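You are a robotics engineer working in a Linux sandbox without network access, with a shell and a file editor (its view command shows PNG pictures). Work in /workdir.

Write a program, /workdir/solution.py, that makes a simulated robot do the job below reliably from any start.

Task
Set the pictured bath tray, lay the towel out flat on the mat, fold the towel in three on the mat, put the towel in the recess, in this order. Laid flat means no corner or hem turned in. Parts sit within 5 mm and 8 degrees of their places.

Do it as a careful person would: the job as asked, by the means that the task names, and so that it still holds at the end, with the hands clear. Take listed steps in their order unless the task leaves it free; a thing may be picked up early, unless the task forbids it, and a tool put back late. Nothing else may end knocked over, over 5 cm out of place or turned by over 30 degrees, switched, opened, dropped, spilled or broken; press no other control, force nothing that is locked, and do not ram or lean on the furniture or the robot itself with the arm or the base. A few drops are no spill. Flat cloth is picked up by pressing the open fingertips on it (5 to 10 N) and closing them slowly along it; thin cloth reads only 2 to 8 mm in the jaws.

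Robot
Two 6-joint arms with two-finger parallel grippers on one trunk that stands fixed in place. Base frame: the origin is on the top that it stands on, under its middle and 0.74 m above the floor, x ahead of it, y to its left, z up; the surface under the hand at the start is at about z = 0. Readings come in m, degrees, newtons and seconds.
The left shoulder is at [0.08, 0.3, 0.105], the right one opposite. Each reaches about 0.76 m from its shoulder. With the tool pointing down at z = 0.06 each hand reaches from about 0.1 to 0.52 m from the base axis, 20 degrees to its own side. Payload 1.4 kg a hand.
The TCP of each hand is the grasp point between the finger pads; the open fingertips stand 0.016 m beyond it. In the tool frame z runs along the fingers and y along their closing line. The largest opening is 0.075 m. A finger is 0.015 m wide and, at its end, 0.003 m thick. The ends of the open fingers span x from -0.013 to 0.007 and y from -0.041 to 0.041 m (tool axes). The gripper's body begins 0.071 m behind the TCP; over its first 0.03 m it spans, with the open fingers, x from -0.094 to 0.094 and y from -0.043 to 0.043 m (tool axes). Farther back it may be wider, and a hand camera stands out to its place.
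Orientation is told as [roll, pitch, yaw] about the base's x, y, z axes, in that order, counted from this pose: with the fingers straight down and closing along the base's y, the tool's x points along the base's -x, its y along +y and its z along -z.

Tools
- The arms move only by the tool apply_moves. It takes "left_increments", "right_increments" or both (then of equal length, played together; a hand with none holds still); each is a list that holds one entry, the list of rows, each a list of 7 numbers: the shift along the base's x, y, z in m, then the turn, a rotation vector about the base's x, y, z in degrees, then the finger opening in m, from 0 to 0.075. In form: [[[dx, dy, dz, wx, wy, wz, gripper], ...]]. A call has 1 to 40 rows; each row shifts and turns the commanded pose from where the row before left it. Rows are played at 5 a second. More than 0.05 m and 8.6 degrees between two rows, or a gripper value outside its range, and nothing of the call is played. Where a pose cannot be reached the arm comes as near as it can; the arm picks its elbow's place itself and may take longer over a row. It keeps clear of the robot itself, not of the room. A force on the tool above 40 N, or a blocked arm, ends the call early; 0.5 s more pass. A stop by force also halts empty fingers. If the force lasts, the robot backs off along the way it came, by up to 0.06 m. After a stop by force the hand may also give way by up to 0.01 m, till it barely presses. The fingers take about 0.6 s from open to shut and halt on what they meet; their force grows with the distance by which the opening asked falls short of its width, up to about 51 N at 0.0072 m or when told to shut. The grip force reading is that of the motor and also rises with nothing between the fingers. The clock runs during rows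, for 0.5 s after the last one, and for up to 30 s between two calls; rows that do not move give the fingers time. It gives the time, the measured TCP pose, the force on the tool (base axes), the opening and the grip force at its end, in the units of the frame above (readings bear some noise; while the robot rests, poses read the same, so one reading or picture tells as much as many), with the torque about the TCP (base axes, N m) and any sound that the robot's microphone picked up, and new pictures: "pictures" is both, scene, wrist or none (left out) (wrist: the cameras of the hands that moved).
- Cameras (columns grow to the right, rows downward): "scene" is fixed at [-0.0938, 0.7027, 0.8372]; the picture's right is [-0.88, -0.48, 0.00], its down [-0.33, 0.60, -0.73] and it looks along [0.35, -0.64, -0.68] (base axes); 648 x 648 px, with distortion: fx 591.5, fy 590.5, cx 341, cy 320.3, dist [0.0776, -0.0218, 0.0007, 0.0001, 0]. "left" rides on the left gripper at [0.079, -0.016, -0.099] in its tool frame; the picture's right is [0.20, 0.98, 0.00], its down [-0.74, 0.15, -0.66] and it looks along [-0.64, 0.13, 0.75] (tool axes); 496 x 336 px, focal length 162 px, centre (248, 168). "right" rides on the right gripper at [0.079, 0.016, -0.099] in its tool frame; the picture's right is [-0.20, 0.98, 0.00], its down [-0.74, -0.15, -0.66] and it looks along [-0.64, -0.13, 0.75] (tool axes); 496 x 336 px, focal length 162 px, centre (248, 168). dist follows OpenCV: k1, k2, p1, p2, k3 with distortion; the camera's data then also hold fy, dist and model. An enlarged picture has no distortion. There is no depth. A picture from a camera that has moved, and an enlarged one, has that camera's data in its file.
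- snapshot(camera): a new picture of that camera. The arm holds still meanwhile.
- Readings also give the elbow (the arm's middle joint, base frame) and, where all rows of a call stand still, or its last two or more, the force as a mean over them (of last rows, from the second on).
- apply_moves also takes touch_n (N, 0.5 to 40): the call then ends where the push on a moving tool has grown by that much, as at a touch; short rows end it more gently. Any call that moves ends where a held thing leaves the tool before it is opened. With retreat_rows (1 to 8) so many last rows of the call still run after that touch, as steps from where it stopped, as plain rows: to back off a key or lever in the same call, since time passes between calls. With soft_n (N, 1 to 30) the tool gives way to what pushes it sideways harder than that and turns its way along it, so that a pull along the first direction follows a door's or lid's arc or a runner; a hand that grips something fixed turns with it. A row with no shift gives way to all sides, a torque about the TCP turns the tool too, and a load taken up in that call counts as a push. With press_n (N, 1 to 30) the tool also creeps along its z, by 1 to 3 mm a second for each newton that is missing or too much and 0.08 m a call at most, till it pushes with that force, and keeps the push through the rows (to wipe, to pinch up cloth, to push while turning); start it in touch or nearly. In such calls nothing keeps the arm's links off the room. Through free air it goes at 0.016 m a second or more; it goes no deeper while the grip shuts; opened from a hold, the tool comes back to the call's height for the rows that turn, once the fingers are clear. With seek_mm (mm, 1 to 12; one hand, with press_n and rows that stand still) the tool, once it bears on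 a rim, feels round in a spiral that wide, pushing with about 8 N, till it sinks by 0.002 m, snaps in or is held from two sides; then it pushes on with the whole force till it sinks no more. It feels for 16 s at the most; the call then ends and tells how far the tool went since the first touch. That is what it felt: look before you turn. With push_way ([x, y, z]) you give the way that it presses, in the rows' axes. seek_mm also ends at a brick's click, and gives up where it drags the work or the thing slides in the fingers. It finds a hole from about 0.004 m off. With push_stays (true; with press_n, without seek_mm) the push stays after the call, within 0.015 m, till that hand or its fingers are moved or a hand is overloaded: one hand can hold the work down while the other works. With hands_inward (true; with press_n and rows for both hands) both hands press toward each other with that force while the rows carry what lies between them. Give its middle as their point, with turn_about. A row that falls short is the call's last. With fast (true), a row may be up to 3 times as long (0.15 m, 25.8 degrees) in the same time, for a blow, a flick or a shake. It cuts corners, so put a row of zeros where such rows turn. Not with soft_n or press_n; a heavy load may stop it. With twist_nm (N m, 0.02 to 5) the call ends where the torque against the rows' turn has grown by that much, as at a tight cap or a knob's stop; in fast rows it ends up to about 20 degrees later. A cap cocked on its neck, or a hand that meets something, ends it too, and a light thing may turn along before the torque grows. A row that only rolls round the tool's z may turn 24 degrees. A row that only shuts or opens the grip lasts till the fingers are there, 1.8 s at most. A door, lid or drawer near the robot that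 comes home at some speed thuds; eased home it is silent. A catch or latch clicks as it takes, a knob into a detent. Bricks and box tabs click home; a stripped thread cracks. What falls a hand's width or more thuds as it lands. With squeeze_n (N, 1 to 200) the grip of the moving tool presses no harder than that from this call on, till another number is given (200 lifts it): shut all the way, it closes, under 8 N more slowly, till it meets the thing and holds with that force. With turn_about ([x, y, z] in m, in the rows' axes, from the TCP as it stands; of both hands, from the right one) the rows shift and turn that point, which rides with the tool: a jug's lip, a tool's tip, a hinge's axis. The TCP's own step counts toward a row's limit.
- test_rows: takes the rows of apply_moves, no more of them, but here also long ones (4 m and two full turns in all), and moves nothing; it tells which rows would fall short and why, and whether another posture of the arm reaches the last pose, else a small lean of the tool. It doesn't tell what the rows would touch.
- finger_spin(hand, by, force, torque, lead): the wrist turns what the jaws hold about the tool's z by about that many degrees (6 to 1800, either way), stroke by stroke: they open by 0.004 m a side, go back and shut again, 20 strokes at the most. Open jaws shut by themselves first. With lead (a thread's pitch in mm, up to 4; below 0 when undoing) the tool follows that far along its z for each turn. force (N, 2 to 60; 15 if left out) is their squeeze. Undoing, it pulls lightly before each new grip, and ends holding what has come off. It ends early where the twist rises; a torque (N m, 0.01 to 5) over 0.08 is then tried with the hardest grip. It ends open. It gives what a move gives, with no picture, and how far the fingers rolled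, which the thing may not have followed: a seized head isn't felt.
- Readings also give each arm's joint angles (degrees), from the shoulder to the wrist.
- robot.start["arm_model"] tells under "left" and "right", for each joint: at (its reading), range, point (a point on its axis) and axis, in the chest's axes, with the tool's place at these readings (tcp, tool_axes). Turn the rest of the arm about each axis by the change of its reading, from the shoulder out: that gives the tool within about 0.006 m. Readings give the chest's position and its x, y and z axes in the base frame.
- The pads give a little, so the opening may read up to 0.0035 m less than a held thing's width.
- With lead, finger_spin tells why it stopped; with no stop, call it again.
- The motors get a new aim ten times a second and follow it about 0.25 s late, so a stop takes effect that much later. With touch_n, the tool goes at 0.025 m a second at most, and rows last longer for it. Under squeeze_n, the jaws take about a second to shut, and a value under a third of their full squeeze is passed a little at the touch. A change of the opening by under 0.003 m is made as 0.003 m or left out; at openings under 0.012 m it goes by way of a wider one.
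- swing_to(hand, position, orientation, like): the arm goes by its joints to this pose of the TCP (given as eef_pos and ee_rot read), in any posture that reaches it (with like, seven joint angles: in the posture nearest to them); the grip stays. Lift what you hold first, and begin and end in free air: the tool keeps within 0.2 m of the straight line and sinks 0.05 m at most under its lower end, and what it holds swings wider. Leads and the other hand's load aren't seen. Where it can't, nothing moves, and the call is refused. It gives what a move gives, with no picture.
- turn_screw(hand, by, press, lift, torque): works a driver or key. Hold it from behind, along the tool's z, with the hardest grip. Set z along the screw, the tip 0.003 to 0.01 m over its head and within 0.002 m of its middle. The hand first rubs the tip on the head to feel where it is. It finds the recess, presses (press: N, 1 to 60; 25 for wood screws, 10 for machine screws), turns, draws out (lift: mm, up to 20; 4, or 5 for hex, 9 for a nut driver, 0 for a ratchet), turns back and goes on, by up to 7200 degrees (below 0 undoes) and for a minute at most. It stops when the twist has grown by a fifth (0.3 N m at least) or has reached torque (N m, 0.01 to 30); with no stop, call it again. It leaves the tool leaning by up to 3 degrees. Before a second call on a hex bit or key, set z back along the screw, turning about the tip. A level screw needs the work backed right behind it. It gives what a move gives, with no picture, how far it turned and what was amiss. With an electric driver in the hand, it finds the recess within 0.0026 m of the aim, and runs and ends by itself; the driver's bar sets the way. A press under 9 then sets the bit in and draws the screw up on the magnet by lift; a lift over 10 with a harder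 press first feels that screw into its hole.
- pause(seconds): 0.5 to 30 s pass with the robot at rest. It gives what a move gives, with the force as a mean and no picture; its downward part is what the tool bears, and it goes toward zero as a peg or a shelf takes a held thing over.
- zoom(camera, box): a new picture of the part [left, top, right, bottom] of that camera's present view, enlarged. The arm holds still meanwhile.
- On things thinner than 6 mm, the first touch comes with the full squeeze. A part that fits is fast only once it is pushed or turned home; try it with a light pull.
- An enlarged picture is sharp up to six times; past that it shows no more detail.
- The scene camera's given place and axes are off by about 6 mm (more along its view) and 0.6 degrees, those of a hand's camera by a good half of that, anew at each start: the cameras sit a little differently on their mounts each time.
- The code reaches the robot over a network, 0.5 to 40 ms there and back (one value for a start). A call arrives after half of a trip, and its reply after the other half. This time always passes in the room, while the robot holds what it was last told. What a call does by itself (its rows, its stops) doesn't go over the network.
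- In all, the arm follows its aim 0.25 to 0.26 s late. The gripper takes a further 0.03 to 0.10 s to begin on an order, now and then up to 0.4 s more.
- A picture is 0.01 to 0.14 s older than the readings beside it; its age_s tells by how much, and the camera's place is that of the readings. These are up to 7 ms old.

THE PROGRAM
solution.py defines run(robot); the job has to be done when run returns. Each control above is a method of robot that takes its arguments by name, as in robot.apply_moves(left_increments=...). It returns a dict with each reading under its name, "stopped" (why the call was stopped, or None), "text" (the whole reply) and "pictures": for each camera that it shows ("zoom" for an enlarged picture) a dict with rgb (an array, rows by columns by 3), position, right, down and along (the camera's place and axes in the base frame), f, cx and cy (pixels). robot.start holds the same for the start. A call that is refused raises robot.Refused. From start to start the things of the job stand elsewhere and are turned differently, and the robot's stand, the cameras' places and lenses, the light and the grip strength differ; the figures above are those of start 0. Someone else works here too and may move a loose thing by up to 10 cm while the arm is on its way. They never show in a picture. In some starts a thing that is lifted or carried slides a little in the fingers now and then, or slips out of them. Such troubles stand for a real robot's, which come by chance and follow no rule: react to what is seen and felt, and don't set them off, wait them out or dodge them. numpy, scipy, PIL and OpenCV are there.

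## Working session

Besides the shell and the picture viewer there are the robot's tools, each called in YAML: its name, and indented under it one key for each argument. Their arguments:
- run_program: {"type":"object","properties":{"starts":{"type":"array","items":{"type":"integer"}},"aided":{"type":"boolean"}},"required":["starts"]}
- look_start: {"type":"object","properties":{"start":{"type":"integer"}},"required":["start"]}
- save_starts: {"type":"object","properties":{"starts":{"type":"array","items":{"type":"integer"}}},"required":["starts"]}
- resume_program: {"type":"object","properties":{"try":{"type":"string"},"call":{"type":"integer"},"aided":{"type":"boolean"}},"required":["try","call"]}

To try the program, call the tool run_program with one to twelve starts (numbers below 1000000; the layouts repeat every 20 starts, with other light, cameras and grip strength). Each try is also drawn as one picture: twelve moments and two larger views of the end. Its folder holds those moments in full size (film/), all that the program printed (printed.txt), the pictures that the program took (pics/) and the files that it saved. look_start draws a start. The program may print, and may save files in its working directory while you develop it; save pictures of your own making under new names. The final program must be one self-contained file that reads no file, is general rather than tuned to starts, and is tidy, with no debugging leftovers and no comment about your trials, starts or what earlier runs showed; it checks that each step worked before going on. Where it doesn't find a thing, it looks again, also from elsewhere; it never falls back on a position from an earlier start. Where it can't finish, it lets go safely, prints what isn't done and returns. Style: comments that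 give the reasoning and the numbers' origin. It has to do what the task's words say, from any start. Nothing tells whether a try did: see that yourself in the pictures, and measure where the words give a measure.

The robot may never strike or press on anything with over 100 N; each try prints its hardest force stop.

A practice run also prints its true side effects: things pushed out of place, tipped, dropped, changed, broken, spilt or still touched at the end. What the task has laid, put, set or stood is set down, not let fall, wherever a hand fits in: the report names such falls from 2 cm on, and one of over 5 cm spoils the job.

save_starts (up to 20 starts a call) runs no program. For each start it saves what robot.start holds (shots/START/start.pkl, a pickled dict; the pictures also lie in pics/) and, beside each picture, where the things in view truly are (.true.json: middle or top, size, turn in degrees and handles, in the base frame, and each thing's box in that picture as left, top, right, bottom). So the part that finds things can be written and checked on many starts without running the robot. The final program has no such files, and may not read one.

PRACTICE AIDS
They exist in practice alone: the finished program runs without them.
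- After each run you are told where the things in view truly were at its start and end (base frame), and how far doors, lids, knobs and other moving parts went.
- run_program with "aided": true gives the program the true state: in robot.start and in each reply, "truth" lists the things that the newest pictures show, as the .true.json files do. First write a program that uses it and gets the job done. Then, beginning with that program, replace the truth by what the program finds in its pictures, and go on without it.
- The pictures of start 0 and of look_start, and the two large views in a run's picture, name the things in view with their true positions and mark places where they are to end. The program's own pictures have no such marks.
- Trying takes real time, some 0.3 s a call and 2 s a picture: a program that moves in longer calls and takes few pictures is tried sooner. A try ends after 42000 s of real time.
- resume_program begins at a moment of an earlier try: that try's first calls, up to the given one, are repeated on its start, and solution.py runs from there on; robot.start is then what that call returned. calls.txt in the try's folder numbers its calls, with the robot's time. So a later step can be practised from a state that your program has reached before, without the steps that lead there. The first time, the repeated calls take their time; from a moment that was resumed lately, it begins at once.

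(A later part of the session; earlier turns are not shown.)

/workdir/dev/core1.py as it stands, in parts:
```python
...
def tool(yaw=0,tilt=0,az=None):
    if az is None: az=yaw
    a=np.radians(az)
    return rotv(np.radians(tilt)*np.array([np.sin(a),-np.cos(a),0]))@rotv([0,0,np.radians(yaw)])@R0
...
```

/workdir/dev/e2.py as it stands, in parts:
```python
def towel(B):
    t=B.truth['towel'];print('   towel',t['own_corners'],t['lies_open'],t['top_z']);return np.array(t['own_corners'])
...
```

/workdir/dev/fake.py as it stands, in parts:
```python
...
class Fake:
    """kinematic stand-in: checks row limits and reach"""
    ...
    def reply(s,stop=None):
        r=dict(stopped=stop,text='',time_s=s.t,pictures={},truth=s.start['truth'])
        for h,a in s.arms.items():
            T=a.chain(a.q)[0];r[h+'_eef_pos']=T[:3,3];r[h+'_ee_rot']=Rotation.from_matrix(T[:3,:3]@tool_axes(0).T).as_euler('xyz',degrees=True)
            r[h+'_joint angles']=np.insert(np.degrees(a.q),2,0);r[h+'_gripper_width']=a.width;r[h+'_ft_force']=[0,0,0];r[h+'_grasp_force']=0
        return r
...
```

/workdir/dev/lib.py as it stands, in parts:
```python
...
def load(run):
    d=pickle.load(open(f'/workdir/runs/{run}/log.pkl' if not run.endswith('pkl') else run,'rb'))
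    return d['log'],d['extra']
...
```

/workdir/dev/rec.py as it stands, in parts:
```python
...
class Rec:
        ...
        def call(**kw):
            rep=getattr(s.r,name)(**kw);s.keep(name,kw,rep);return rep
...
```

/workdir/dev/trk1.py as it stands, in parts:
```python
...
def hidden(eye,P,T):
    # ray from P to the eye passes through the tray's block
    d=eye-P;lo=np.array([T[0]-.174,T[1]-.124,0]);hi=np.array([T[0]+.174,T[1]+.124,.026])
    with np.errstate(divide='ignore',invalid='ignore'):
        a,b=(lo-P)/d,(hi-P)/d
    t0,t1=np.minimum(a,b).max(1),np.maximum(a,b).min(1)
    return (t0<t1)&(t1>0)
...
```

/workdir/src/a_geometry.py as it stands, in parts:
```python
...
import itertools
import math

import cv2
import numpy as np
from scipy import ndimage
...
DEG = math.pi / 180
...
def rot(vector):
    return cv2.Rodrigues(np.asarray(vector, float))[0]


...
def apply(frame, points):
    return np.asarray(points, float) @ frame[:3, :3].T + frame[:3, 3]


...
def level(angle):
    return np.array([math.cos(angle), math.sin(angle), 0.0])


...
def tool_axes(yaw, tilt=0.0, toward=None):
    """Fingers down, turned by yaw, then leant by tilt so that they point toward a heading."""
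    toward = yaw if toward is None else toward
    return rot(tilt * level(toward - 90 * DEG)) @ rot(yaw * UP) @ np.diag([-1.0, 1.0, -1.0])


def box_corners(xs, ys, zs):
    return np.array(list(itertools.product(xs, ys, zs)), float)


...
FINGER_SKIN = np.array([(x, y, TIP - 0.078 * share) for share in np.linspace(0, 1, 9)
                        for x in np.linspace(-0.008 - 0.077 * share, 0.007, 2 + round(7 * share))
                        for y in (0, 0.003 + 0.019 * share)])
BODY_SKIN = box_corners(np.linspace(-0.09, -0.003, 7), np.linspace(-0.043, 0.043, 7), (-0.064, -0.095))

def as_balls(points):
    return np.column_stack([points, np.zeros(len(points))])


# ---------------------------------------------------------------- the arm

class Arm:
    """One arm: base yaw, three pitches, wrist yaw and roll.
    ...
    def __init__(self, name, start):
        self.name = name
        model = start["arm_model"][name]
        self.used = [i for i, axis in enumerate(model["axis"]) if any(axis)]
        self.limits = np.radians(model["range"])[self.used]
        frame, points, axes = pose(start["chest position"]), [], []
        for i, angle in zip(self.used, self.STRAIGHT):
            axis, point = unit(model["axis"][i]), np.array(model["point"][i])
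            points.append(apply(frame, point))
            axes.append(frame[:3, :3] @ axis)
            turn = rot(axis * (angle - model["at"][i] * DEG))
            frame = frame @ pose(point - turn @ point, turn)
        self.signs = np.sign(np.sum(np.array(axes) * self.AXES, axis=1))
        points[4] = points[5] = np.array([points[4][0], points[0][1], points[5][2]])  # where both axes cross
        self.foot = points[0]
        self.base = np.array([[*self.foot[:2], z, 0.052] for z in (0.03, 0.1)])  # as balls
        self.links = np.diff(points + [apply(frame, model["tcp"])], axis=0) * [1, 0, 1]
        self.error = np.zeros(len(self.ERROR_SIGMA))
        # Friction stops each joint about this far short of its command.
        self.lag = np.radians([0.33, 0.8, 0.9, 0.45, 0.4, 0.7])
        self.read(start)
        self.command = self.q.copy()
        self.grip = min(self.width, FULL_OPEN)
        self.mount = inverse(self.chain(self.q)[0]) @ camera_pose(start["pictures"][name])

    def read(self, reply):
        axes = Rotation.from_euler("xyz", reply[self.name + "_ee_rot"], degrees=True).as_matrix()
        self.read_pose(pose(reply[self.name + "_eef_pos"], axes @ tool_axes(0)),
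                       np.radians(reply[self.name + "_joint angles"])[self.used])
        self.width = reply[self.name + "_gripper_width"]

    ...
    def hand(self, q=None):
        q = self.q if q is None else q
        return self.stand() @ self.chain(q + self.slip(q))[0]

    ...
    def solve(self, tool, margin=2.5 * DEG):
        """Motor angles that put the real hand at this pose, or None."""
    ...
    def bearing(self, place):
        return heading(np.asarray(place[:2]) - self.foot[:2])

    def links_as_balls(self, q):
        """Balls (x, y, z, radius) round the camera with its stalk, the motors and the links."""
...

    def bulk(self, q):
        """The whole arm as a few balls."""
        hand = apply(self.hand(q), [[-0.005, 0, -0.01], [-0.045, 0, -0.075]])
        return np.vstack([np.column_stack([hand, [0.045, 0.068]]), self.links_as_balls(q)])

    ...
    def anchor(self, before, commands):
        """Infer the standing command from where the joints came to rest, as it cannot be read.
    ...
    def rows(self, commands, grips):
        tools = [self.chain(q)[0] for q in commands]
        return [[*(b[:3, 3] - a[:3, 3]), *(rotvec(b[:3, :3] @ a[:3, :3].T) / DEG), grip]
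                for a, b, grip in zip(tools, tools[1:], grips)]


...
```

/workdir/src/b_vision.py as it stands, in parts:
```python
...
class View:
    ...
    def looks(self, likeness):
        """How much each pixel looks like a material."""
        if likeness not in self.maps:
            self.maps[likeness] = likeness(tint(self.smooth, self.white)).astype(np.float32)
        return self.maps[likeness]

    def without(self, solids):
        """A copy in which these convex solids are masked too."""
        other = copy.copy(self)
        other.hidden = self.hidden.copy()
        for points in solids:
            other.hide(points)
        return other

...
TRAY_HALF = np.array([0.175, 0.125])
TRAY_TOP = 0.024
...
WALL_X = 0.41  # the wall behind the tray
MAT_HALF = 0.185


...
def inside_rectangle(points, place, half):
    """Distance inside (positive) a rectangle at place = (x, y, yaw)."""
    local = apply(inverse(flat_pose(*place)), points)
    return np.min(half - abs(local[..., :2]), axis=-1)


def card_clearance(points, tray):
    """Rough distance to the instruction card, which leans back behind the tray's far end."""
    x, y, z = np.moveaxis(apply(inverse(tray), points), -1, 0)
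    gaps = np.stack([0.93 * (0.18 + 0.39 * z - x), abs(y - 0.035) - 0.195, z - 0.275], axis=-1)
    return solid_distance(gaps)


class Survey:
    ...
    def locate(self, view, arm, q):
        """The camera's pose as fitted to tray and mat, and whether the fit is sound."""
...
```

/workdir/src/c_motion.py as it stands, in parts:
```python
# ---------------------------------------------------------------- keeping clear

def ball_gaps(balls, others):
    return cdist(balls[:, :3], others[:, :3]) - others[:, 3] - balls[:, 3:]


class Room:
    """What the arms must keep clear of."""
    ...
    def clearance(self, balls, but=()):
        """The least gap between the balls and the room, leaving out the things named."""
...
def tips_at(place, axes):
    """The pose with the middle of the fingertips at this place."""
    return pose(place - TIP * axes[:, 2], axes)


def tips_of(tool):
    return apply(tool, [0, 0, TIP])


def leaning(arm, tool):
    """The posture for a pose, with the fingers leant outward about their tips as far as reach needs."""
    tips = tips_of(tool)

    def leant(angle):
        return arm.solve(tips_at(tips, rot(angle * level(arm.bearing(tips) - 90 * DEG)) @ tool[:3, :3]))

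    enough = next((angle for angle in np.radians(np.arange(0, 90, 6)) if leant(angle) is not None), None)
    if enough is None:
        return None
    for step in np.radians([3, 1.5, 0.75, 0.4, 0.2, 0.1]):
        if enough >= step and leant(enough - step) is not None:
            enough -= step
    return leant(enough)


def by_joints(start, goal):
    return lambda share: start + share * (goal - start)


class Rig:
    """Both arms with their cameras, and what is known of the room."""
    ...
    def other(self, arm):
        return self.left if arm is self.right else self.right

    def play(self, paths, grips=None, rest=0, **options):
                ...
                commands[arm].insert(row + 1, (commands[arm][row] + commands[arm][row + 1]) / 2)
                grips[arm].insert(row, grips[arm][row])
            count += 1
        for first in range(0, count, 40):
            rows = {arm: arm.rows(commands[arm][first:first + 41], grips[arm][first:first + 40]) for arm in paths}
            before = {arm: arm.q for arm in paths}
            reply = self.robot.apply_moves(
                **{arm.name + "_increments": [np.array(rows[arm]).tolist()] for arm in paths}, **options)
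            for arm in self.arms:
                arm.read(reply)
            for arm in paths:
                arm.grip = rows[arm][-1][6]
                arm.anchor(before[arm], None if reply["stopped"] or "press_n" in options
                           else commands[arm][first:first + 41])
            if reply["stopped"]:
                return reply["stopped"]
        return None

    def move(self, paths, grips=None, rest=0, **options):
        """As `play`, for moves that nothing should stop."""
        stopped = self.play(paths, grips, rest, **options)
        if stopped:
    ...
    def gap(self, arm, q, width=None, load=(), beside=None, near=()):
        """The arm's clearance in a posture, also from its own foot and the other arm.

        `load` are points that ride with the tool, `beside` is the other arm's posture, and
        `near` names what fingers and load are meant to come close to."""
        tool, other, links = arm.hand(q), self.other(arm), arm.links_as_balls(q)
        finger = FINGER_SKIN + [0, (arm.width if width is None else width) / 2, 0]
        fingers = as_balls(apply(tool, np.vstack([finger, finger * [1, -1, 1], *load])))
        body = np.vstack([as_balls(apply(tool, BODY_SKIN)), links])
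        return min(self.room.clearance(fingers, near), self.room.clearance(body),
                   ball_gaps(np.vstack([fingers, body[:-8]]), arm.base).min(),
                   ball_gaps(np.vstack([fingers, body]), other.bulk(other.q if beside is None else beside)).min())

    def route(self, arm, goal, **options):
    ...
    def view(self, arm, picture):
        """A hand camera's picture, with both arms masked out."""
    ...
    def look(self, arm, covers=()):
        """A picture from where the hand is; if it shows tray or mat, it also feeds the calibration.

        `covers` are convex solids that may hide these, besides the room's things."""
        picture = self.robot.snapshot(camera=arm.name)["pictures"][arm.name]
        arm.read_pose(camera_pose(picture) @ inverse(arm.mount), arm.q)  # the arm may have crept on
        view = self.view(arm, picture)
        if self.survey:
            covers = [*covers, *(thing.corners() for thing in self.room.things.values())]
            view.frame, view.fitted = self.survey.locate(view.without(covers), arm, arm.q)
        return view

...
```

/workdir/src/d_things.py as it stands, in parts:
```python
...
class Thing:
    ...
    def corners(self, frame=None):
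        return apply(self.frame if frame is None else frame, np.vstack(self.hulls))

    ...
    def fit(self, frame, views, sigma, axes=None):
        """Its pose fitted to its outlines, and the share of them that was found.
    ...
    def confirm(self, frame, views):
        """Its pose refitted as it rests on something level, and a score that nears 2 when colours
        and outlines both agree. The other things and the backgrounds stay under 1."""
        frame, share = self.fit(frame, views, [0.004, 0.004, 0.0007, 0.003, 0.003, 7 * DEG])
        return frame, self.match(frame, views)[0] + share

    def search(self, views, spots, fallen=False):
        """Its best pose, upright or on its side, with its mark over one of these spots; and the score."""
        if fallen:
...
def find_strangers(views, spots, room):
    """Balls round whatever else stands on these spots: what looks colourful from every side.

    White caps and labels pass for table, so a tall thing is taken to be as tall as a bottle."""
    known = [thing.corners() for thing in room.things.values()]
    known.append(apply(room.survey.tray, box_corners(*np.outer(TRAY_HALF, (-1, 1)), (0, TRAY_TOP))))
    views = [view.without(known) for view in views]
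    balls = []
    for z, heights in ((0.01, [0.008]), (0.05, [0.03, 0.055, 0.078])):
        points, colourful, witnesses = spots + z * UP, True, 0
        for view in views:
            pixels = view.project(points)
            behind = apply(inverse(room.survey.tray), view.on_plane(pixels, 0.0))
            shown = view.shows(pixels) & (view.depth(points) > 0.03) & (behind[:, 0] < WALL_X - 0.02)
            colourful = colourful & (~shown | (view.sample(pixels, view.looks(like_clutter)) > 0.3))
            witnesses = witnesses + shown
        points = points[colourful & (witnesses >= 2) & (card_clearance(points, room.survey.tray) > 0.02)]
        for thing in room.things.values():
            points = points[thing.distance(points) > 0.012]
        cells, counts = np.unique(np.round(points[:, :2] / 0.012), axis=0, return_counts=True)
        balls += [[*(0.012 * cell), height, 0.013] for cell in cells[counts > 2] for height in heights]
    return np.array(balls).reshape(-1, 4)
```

View /workdir/v/s.png

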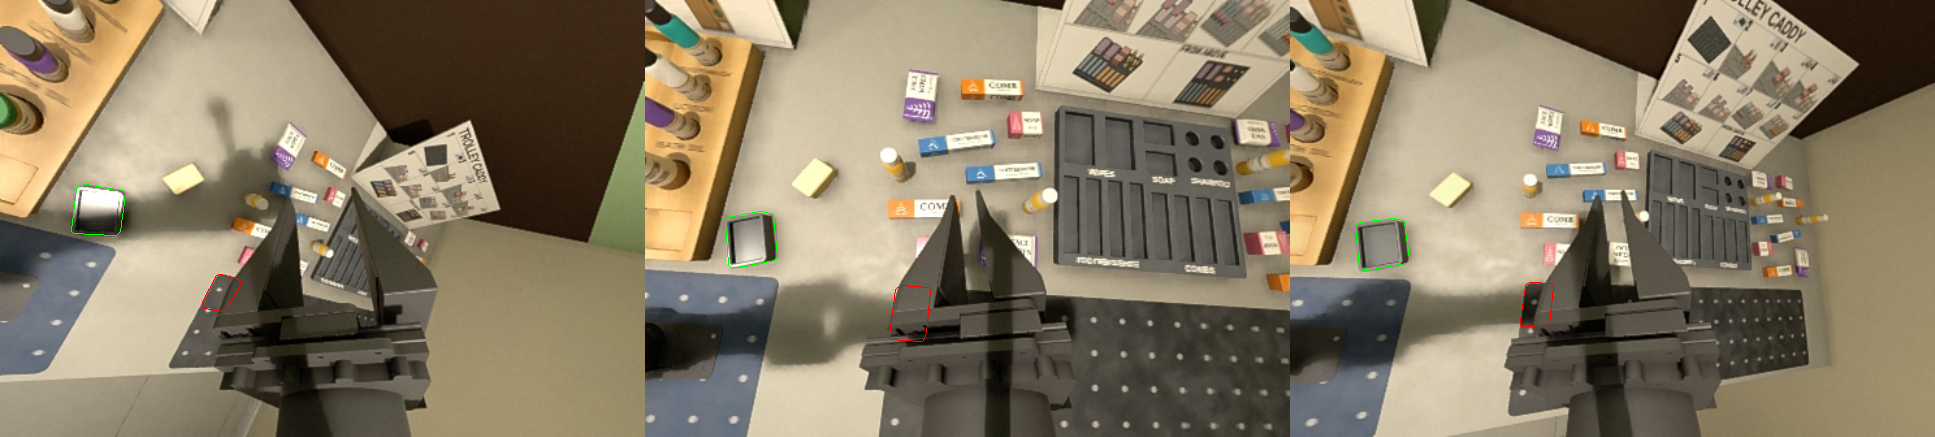

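```bash
cd /workdir/dev; python3 - <<'E'
from fake import *
rig=Rig(Fake(0));L=rig.left;print(np.degrees(L.limits).round())
rs=np.arange(.12,.62,.04);print('z   ',*[f'{r:7.2f}' for r in rs])
for z in np.arange(0,.5,.04):
    row=[]
    for r in rs:
        ok=[t for t in range(-80,91,2) if (q:=L.solve(tips_at(L.foot*[1,1,0]+[r,0,z],tool_axes(0,t*DEG)))) is not None and min(ball_gaps(h:=np.vstack([as_balls(apply(L.hand(q),BODY_SKIN)),(l:=L.links_as_balls(q))[:6]]),L.base).min()-.02,ball_gaps(h,l[6:10]).min()-.003)>0]
        row.append(f'{ok[0]:3d}:{ok[-1]:3d}' if ok else '   -   ')
    print(f'{z:.2f}',*row)
E
```

```text
[[-148.  173.]
 [ -88.  118.]
 [   2.  175.]
 [ -88.   88.]
 [   2.  178.]
 [-118.  118.]]
z       0.12    0.16    0.20    0.24    0.28    0.32    0.36    0.40    0.44    0.48    0.52    0.56    0.60
0.00 -62:-24 -52: -4 -42: 14 -36: 52 -28: 56 -22: 64 -16: 76 -10: 78  -4: 80   4: 82  14: 86  22: 90  30: 90
0.04 -48:-24 -40:  2 -34: 18 -28: 60 -22: 64 -16: 70 -12: 80  -6: 82   0: 84   8: 88  16: 90  24: 90  34: 90
0.08 -28:-10 -26: 12 -22: 26 -18: 72 -14: 72 -10: 76  -4: 84   0: 88   6: 90  12: 90  20: 90  28: 90  36: 90
0.12  -6: 12  -8: 26 -10: 36  -8: 78  -6: 80  -2: 84   2: 90   6: 90  10: 90  16: 90  24: 90  32: 90  40: 90
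0.16  14: 38   6: 44   4: 50   2: 84   4: 90   6: 90   8: 90  12: 90  16: 90  22: 90  30: 90  38: 90  44: 90
0.20  28: 52  20: 60  16: 68  14: 90  12: 90  14: 90  16: 90  20: 90  24: 90  28: 90  36: 90  42: 90  50: 90
0.24  40: 52  30: 72  26: 86  22: 90  22: 90  22: 90  24: 90  26: 90  30: 90  36: 90  42: 90  48: 90  54: 90
0.28  48: 52  40: 72  34: 90  32: 90  30: 90  30: 90  32: 90  34: 90  36: 90  42: 90  48: 90  54: 90  60: 90
0.32    -     48: 72  44: 90  40: 90  38: 90  38: 90  38: 90  40: 90  44: 90  50: 90  56: 90  60: 90  66: 90
0.36    -     56: 72  52: 90  48: 90  46: 90  46: 90  46: 90  48: 90  52: 90  58: 90  62: 90  68: 90  74: 90
0.40    -     62: 72  58: 90  56: 90  54: 90  54: 90  54: 90  58: 90  60: 90  64: 90  70: 90  74: 90  80: 90
0.44    -     70: 72  66: 90  64: 90  62: 90  62: 90  64: 90  66: 90  68: 90  72: 90  76: 90  82: 90  88: 90
0.48    -       -     72: 90  70: 90  70: 90  70: 90  72: 90  74: 90  78: 90  80: 90  84: 90  90: 90    -   
```

```bash
cd /workdir; grep -h -E "^\[.*(shut|lifted) " runs/008_start*/notes.txt | sed -E 's/F\[[^]]*\]//g' | awk '/shut/' | grep -oE "tip\[[^]]*\] +w0\.0[0-2][0-9]*" | sed -E 's/tip\[ *[-0-9.]+ +[-0-9.]+ +([-0-9.]+) *\] +w/\1:/' | tr '\n' ' '; echo; grep -h -E "carry|over |in None" -A3 runs/008_start4/notes.txt | cut -c1-200
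python3 - <<'E'
import re
p='/workdir/src/a_geometry.py';s=open(p).read()
s=s.replace("import math\n\n","import math\nimport re\n\n",1)
s=s.replace('''def as_balls(points):
    return np.column_stack([points, np.zeros(len(points))])
''','''def as_balls(points):
    return np.column_stack([points, np.zeros(len(points))])


def ball_gaps(balls, others):
    return cdist(balls[:, :3], others[:, :3]) - others[:, 3] - balls[:, 3:]
''')
s=s.replace('''        self.error = np.zeros(len(self.ERROR_SIGMA))
''','''        self.error = np.zeros(len(self.ERROR_SIGMA))
        self.margin = 0.0  # extra room from the robot's own parts, once its guard has stopped the arm
''')
s=s.replace('''    def bulk(self, q):''','''    def own_gap(self, q):
        """How far the hand is from being stopped at its own foot or upper arm.

        The robot's guard keeps 20 mm from the balls round the foot, and 3 mm from those of the arm."""
        links = self.links_as_balls(q)
        hand = np.vstack([as_balls(apply(self.hand(q), np.vstack([BODY_SKIN, FINGER_SKIN]))), links[:6]])
        return min(ball_gaps(hand, self.base).min() - 0.02, ball_gaps(hand, links[6:10]).min() - 0.003) - self.margin

    def bulk(self, q):''')
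open(p,'w').write(s)

p='/workdir/src/c_motion.py';s=open(p).read()
s=s.replace('''# ---------------------------------------------------------------- keeping clear

def ball_gaps(balls, others):
    return cdist(balls[:, :3], others[:, :3]) - others[:, 3] - balls[:, 3:]


''','''# ---------------------------------------------------------------- keeping clear

''')
a=s.index('def leaning(arm, tool):');b=s.index('def by_joints')
s=s[:a]+'''def leaning(arm, tool):
    """The posture for a pose, with the fingers leant about their tips as little as reach needs:
    outward when far or high, inward when close to the arm's foot."""
    tips = tips_of(tool)

    def leant(angle):
        q = arm.solve(tips_at(tips, rot(angle * level(arm.bearing(tips) - 90 * DEG)) @ tool[:3, :3]))
        return q if q is not None and arm.own_gap(q) > 0 else None

    angles = np.radians(sorted(range(-48, 84, 6), key=abs))
    enough = next((angle for angle in angles if leant(angle) is not None), None)
    if enough is None:
        return None
    for step in np.sign(enough) * np.radians([3, 1.5, 0.75, 0.4, 0.2]) if enough else ():
        if leant(enough - step) is not None:
            enough -= step
    return leant(enough)


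'''+s[b:]
s=s.replace('''            for arm in self.arms:
                arm.read(reply)
            for arm in paths:
                arm.grip = rows[arm][-1][6]
                arm.anchor(before[arm], None if reply["stopped"] or "press_n" in options
                           else commands[arm][first:first + 41])
            if reply["stopped"]:
                return reply["stopped"]
        return None
''','''            for arm in self.arms:
                arm.read(reply)
            # The guard against self-collision cuts rows short without stopping the call.
            short = any(float(way) > 0.003 for way in re.findall(r"short by ([\\d.]+) m", reply["text"]))
            stopped = reply["stopped"] or ("cut short by the robot's guard" if short else None)
            for arm in paths:
                arm.grip = rows[arm][-1][6]
                arm.margin = min(arm.margin + 0.005 * short, 0.015)
                arm.anchor(before[arm], None if stopped or "press_n" in options else commands[arm][first:first + 41])
            if stopped:
                return stopped
        return None
''')
s=s.replace('''        return min(self.room.clearance(fingers, near), self.room.clearance(body),
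                   ball_gaps(np.vstack([fingers, body[:-8]]), arm.base).min(),
                   ball_gaps(np.vstack([fingers, body]), other.bulk(other.q if beside is None else beside)).min())
''','''        to_other = ball_gaps(np.vstack([fingers, body]), other.bulk(other.q if beside is None else beside)).min()
        # The guard keeps the arms 10 mm farther apart than their balls do.
        return min(self.room.clearance(fingers, near), self.room.clearance(body), arm.own_gap(q),
                   to_other - 0.01 - arm.margin)
''')
s=s.replace('''            covers = [*covers, *(thing.corners() for thing in self.room.things.values())]
            view.frame, view.fitted = self.survey.locate(view.without(covers), arm, arm.q)
''','''            clear = view.without([*covers, *(thing.corners() for thing in self.room.things.values())])
            clear.hidden[cv2.dilate(view.looks(like_towel), np.ones((5, 5))) > 0.5] = 1
            view.frame, view.fitted = self.survey.locate(clear, arm, arm.q)
''')
s=s.replace("`covers` are convex solids that may hide these, besides the room's things.","`covers` are convex solids that may hide these, besides the room's things and the towel.")
open(p,'w').write(s)

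p='/workdir/src/d_things.py';s=open(p).read()
s=s.replace('''        frame, share = self.fit(frame, views, [0.004, 0.004, 0.0007, 0.003, 0.003, 7 * DEG])
        return frame, self.match(frame, views)[0] + share
''','''        frame, share = self.fit(frame, views, [0.004, 0.004, 0.0007, 0.003, 0.003, 7 * DEG])
        match, shown = self.match(frame, views)
        # A likeness that is half hidden, or in one picture of several only, counts for less.
        return frame, (match + share) * min(1.0, 0.4 + shown / len(views))
''')
s=s.replace('''    known.append(apply(room.survey.tray, box_corners(*np.outer(TRAY_HALF, (-1, 1)), (0, TRAY_TOP))))
    views = [view.without(known) for view in views]
''','''    known.append(apply(room.survey.tray, box_corners(*np.outer(TRAY_HALF, (-1, 1)), (0, TRAY_TOP))))
    known.append(apply(room.survey.tray, CARD))
    views = [view.without(known) for view in views]
    spots = spots[inside_rectangle(spots, room.survey.places[:3], TRAY_HALF) < -0.01]
''')
open(p,'w').write(s)

p='/workdir/src/b_vision.py';s=open(p).read()
s=s.replace('''MAT_HALF = 0.185
''','''# The corners of the instruction card, which leans back behind the tray's far end.
CARD = np.vstack([box_corners((0.18, 0.29), (-0.16, 0.23), (0,)), box_corners((0.287,), (-0.16, 0.23), (0.275,))])
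MAT_HALF = 0.185
''')
s=s.replace('''"""Rough distance to the instruction card, which leans back behind the tray's far end."""''','''"""Rough distance to the instruction card."""''')
open(p,'w').write(s)
E
python3 - <<'E'
import sys;sys.path.insert(0,'/workdir/dev')
from lib import *
log,_=load('009_start11');print(log[186][2]['text'][-420:])
E
```

```text
0.004:0.0067 0.001:0.0065 0.:0.0029 0.002:0.0041 0.002:0.0063 0.004:0.0077 0.:0.0068 0.002:0.004 0.003:0.0068 0.006:0.004 0.003:0.0056 0.005:0.0081 0.007:0.0086 0.004:0.0051 0.01:0.0059 0.002:0.0024 0.002:0.0066 -0.:0.0115 0.004:0.0076 0.004:0.0057 0.002:0.0036 0.002:0.0037 0.008:0.0048 -0.002:0.0066 0.003:0.0037 0.001:0.0031 0.002:0.0084 0.002:0.0037 0.004:0.0081 0.001:0.0039 -0.002:0.007 0.005:0.0076 0.011:0.0056 0.003:0.0072 -0.003:0.004 -0.001:0.0043 
[147 256s] carry 0.012 0.045 0
[147 256s] pinch {'left': (array([0.307, 0.27 , 0.   ]), 94, 0), 'right': (array([ 0.326, -0.005,  0.   ]), 94, 0)}
[150 266s] low None l: tip[0.307 0.271 0.011] F[-0.3, -1.0, 1.6] w0.0449 r: tip[ 0.326 -0.007  0.01 ] F[-0.3, 0.6, 2.7] w0.0451
[151 268s] pressed None l: tip[0.307 0.271 0.002] F[0.2, 0.5, 8.1] w0.0447 r: tip[ 0.326 -0.006  0.003] F[0.4, 0.6, 6.8] w0.0451
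--
[156 282s] over None l: tip[ 0.482 -0.181  0.086] F[-5.6, 6.7, -1.9] w0.0035 r: tip[ 0.227 -0.194  0.086] F[2.8, 1.6, 1.3] w0.0037
[158 285s] in None l: tip[ 0.495 -0.19   0.025] F[-2.1, -0.8, 1.3] w0.0035 r: tip[ 0.232 -0.183  0.015] F[2.1, -0.9, 1.6] w0.0037
[159 286s] released None l: tip[ 0.505 -0.19   0.026] F[-5.0, 6.8, -1.1] w0.0447 r: tip[ 0.227 -0.183  0.013] F[1.5, -1.0, 0.5] w0.0447
[164 300s] TOWEL recess True [[0.521, -0.203, 0.026], [0.476, -0.125, 0.009], [0.194, -0.149, 0.009], [0.341, -0.135, 0.01]] 0.44 0.049
 0.0
right_joint angles: [-82.7, -19.4, 0.0, 145.1, 60.6, 56.6, 75.6]
right_elbow: [0.0509, -0.2331, 0.3539]
right hand out of reach, approached as far as the arm can: row 2 (row 2: the arm would meet the robot's body; short by 0.004 m and 0.0 degrees)
right joints allow a turn about the tool's z of: [20.0, -220.0]
chest position: [-0.0, -0.0001, 0.1049]
chest axes: [[1.0, 0.0, 0.0], [0.0, 1.0, 0.0], [0.0, 0.0, 1.0]]
```

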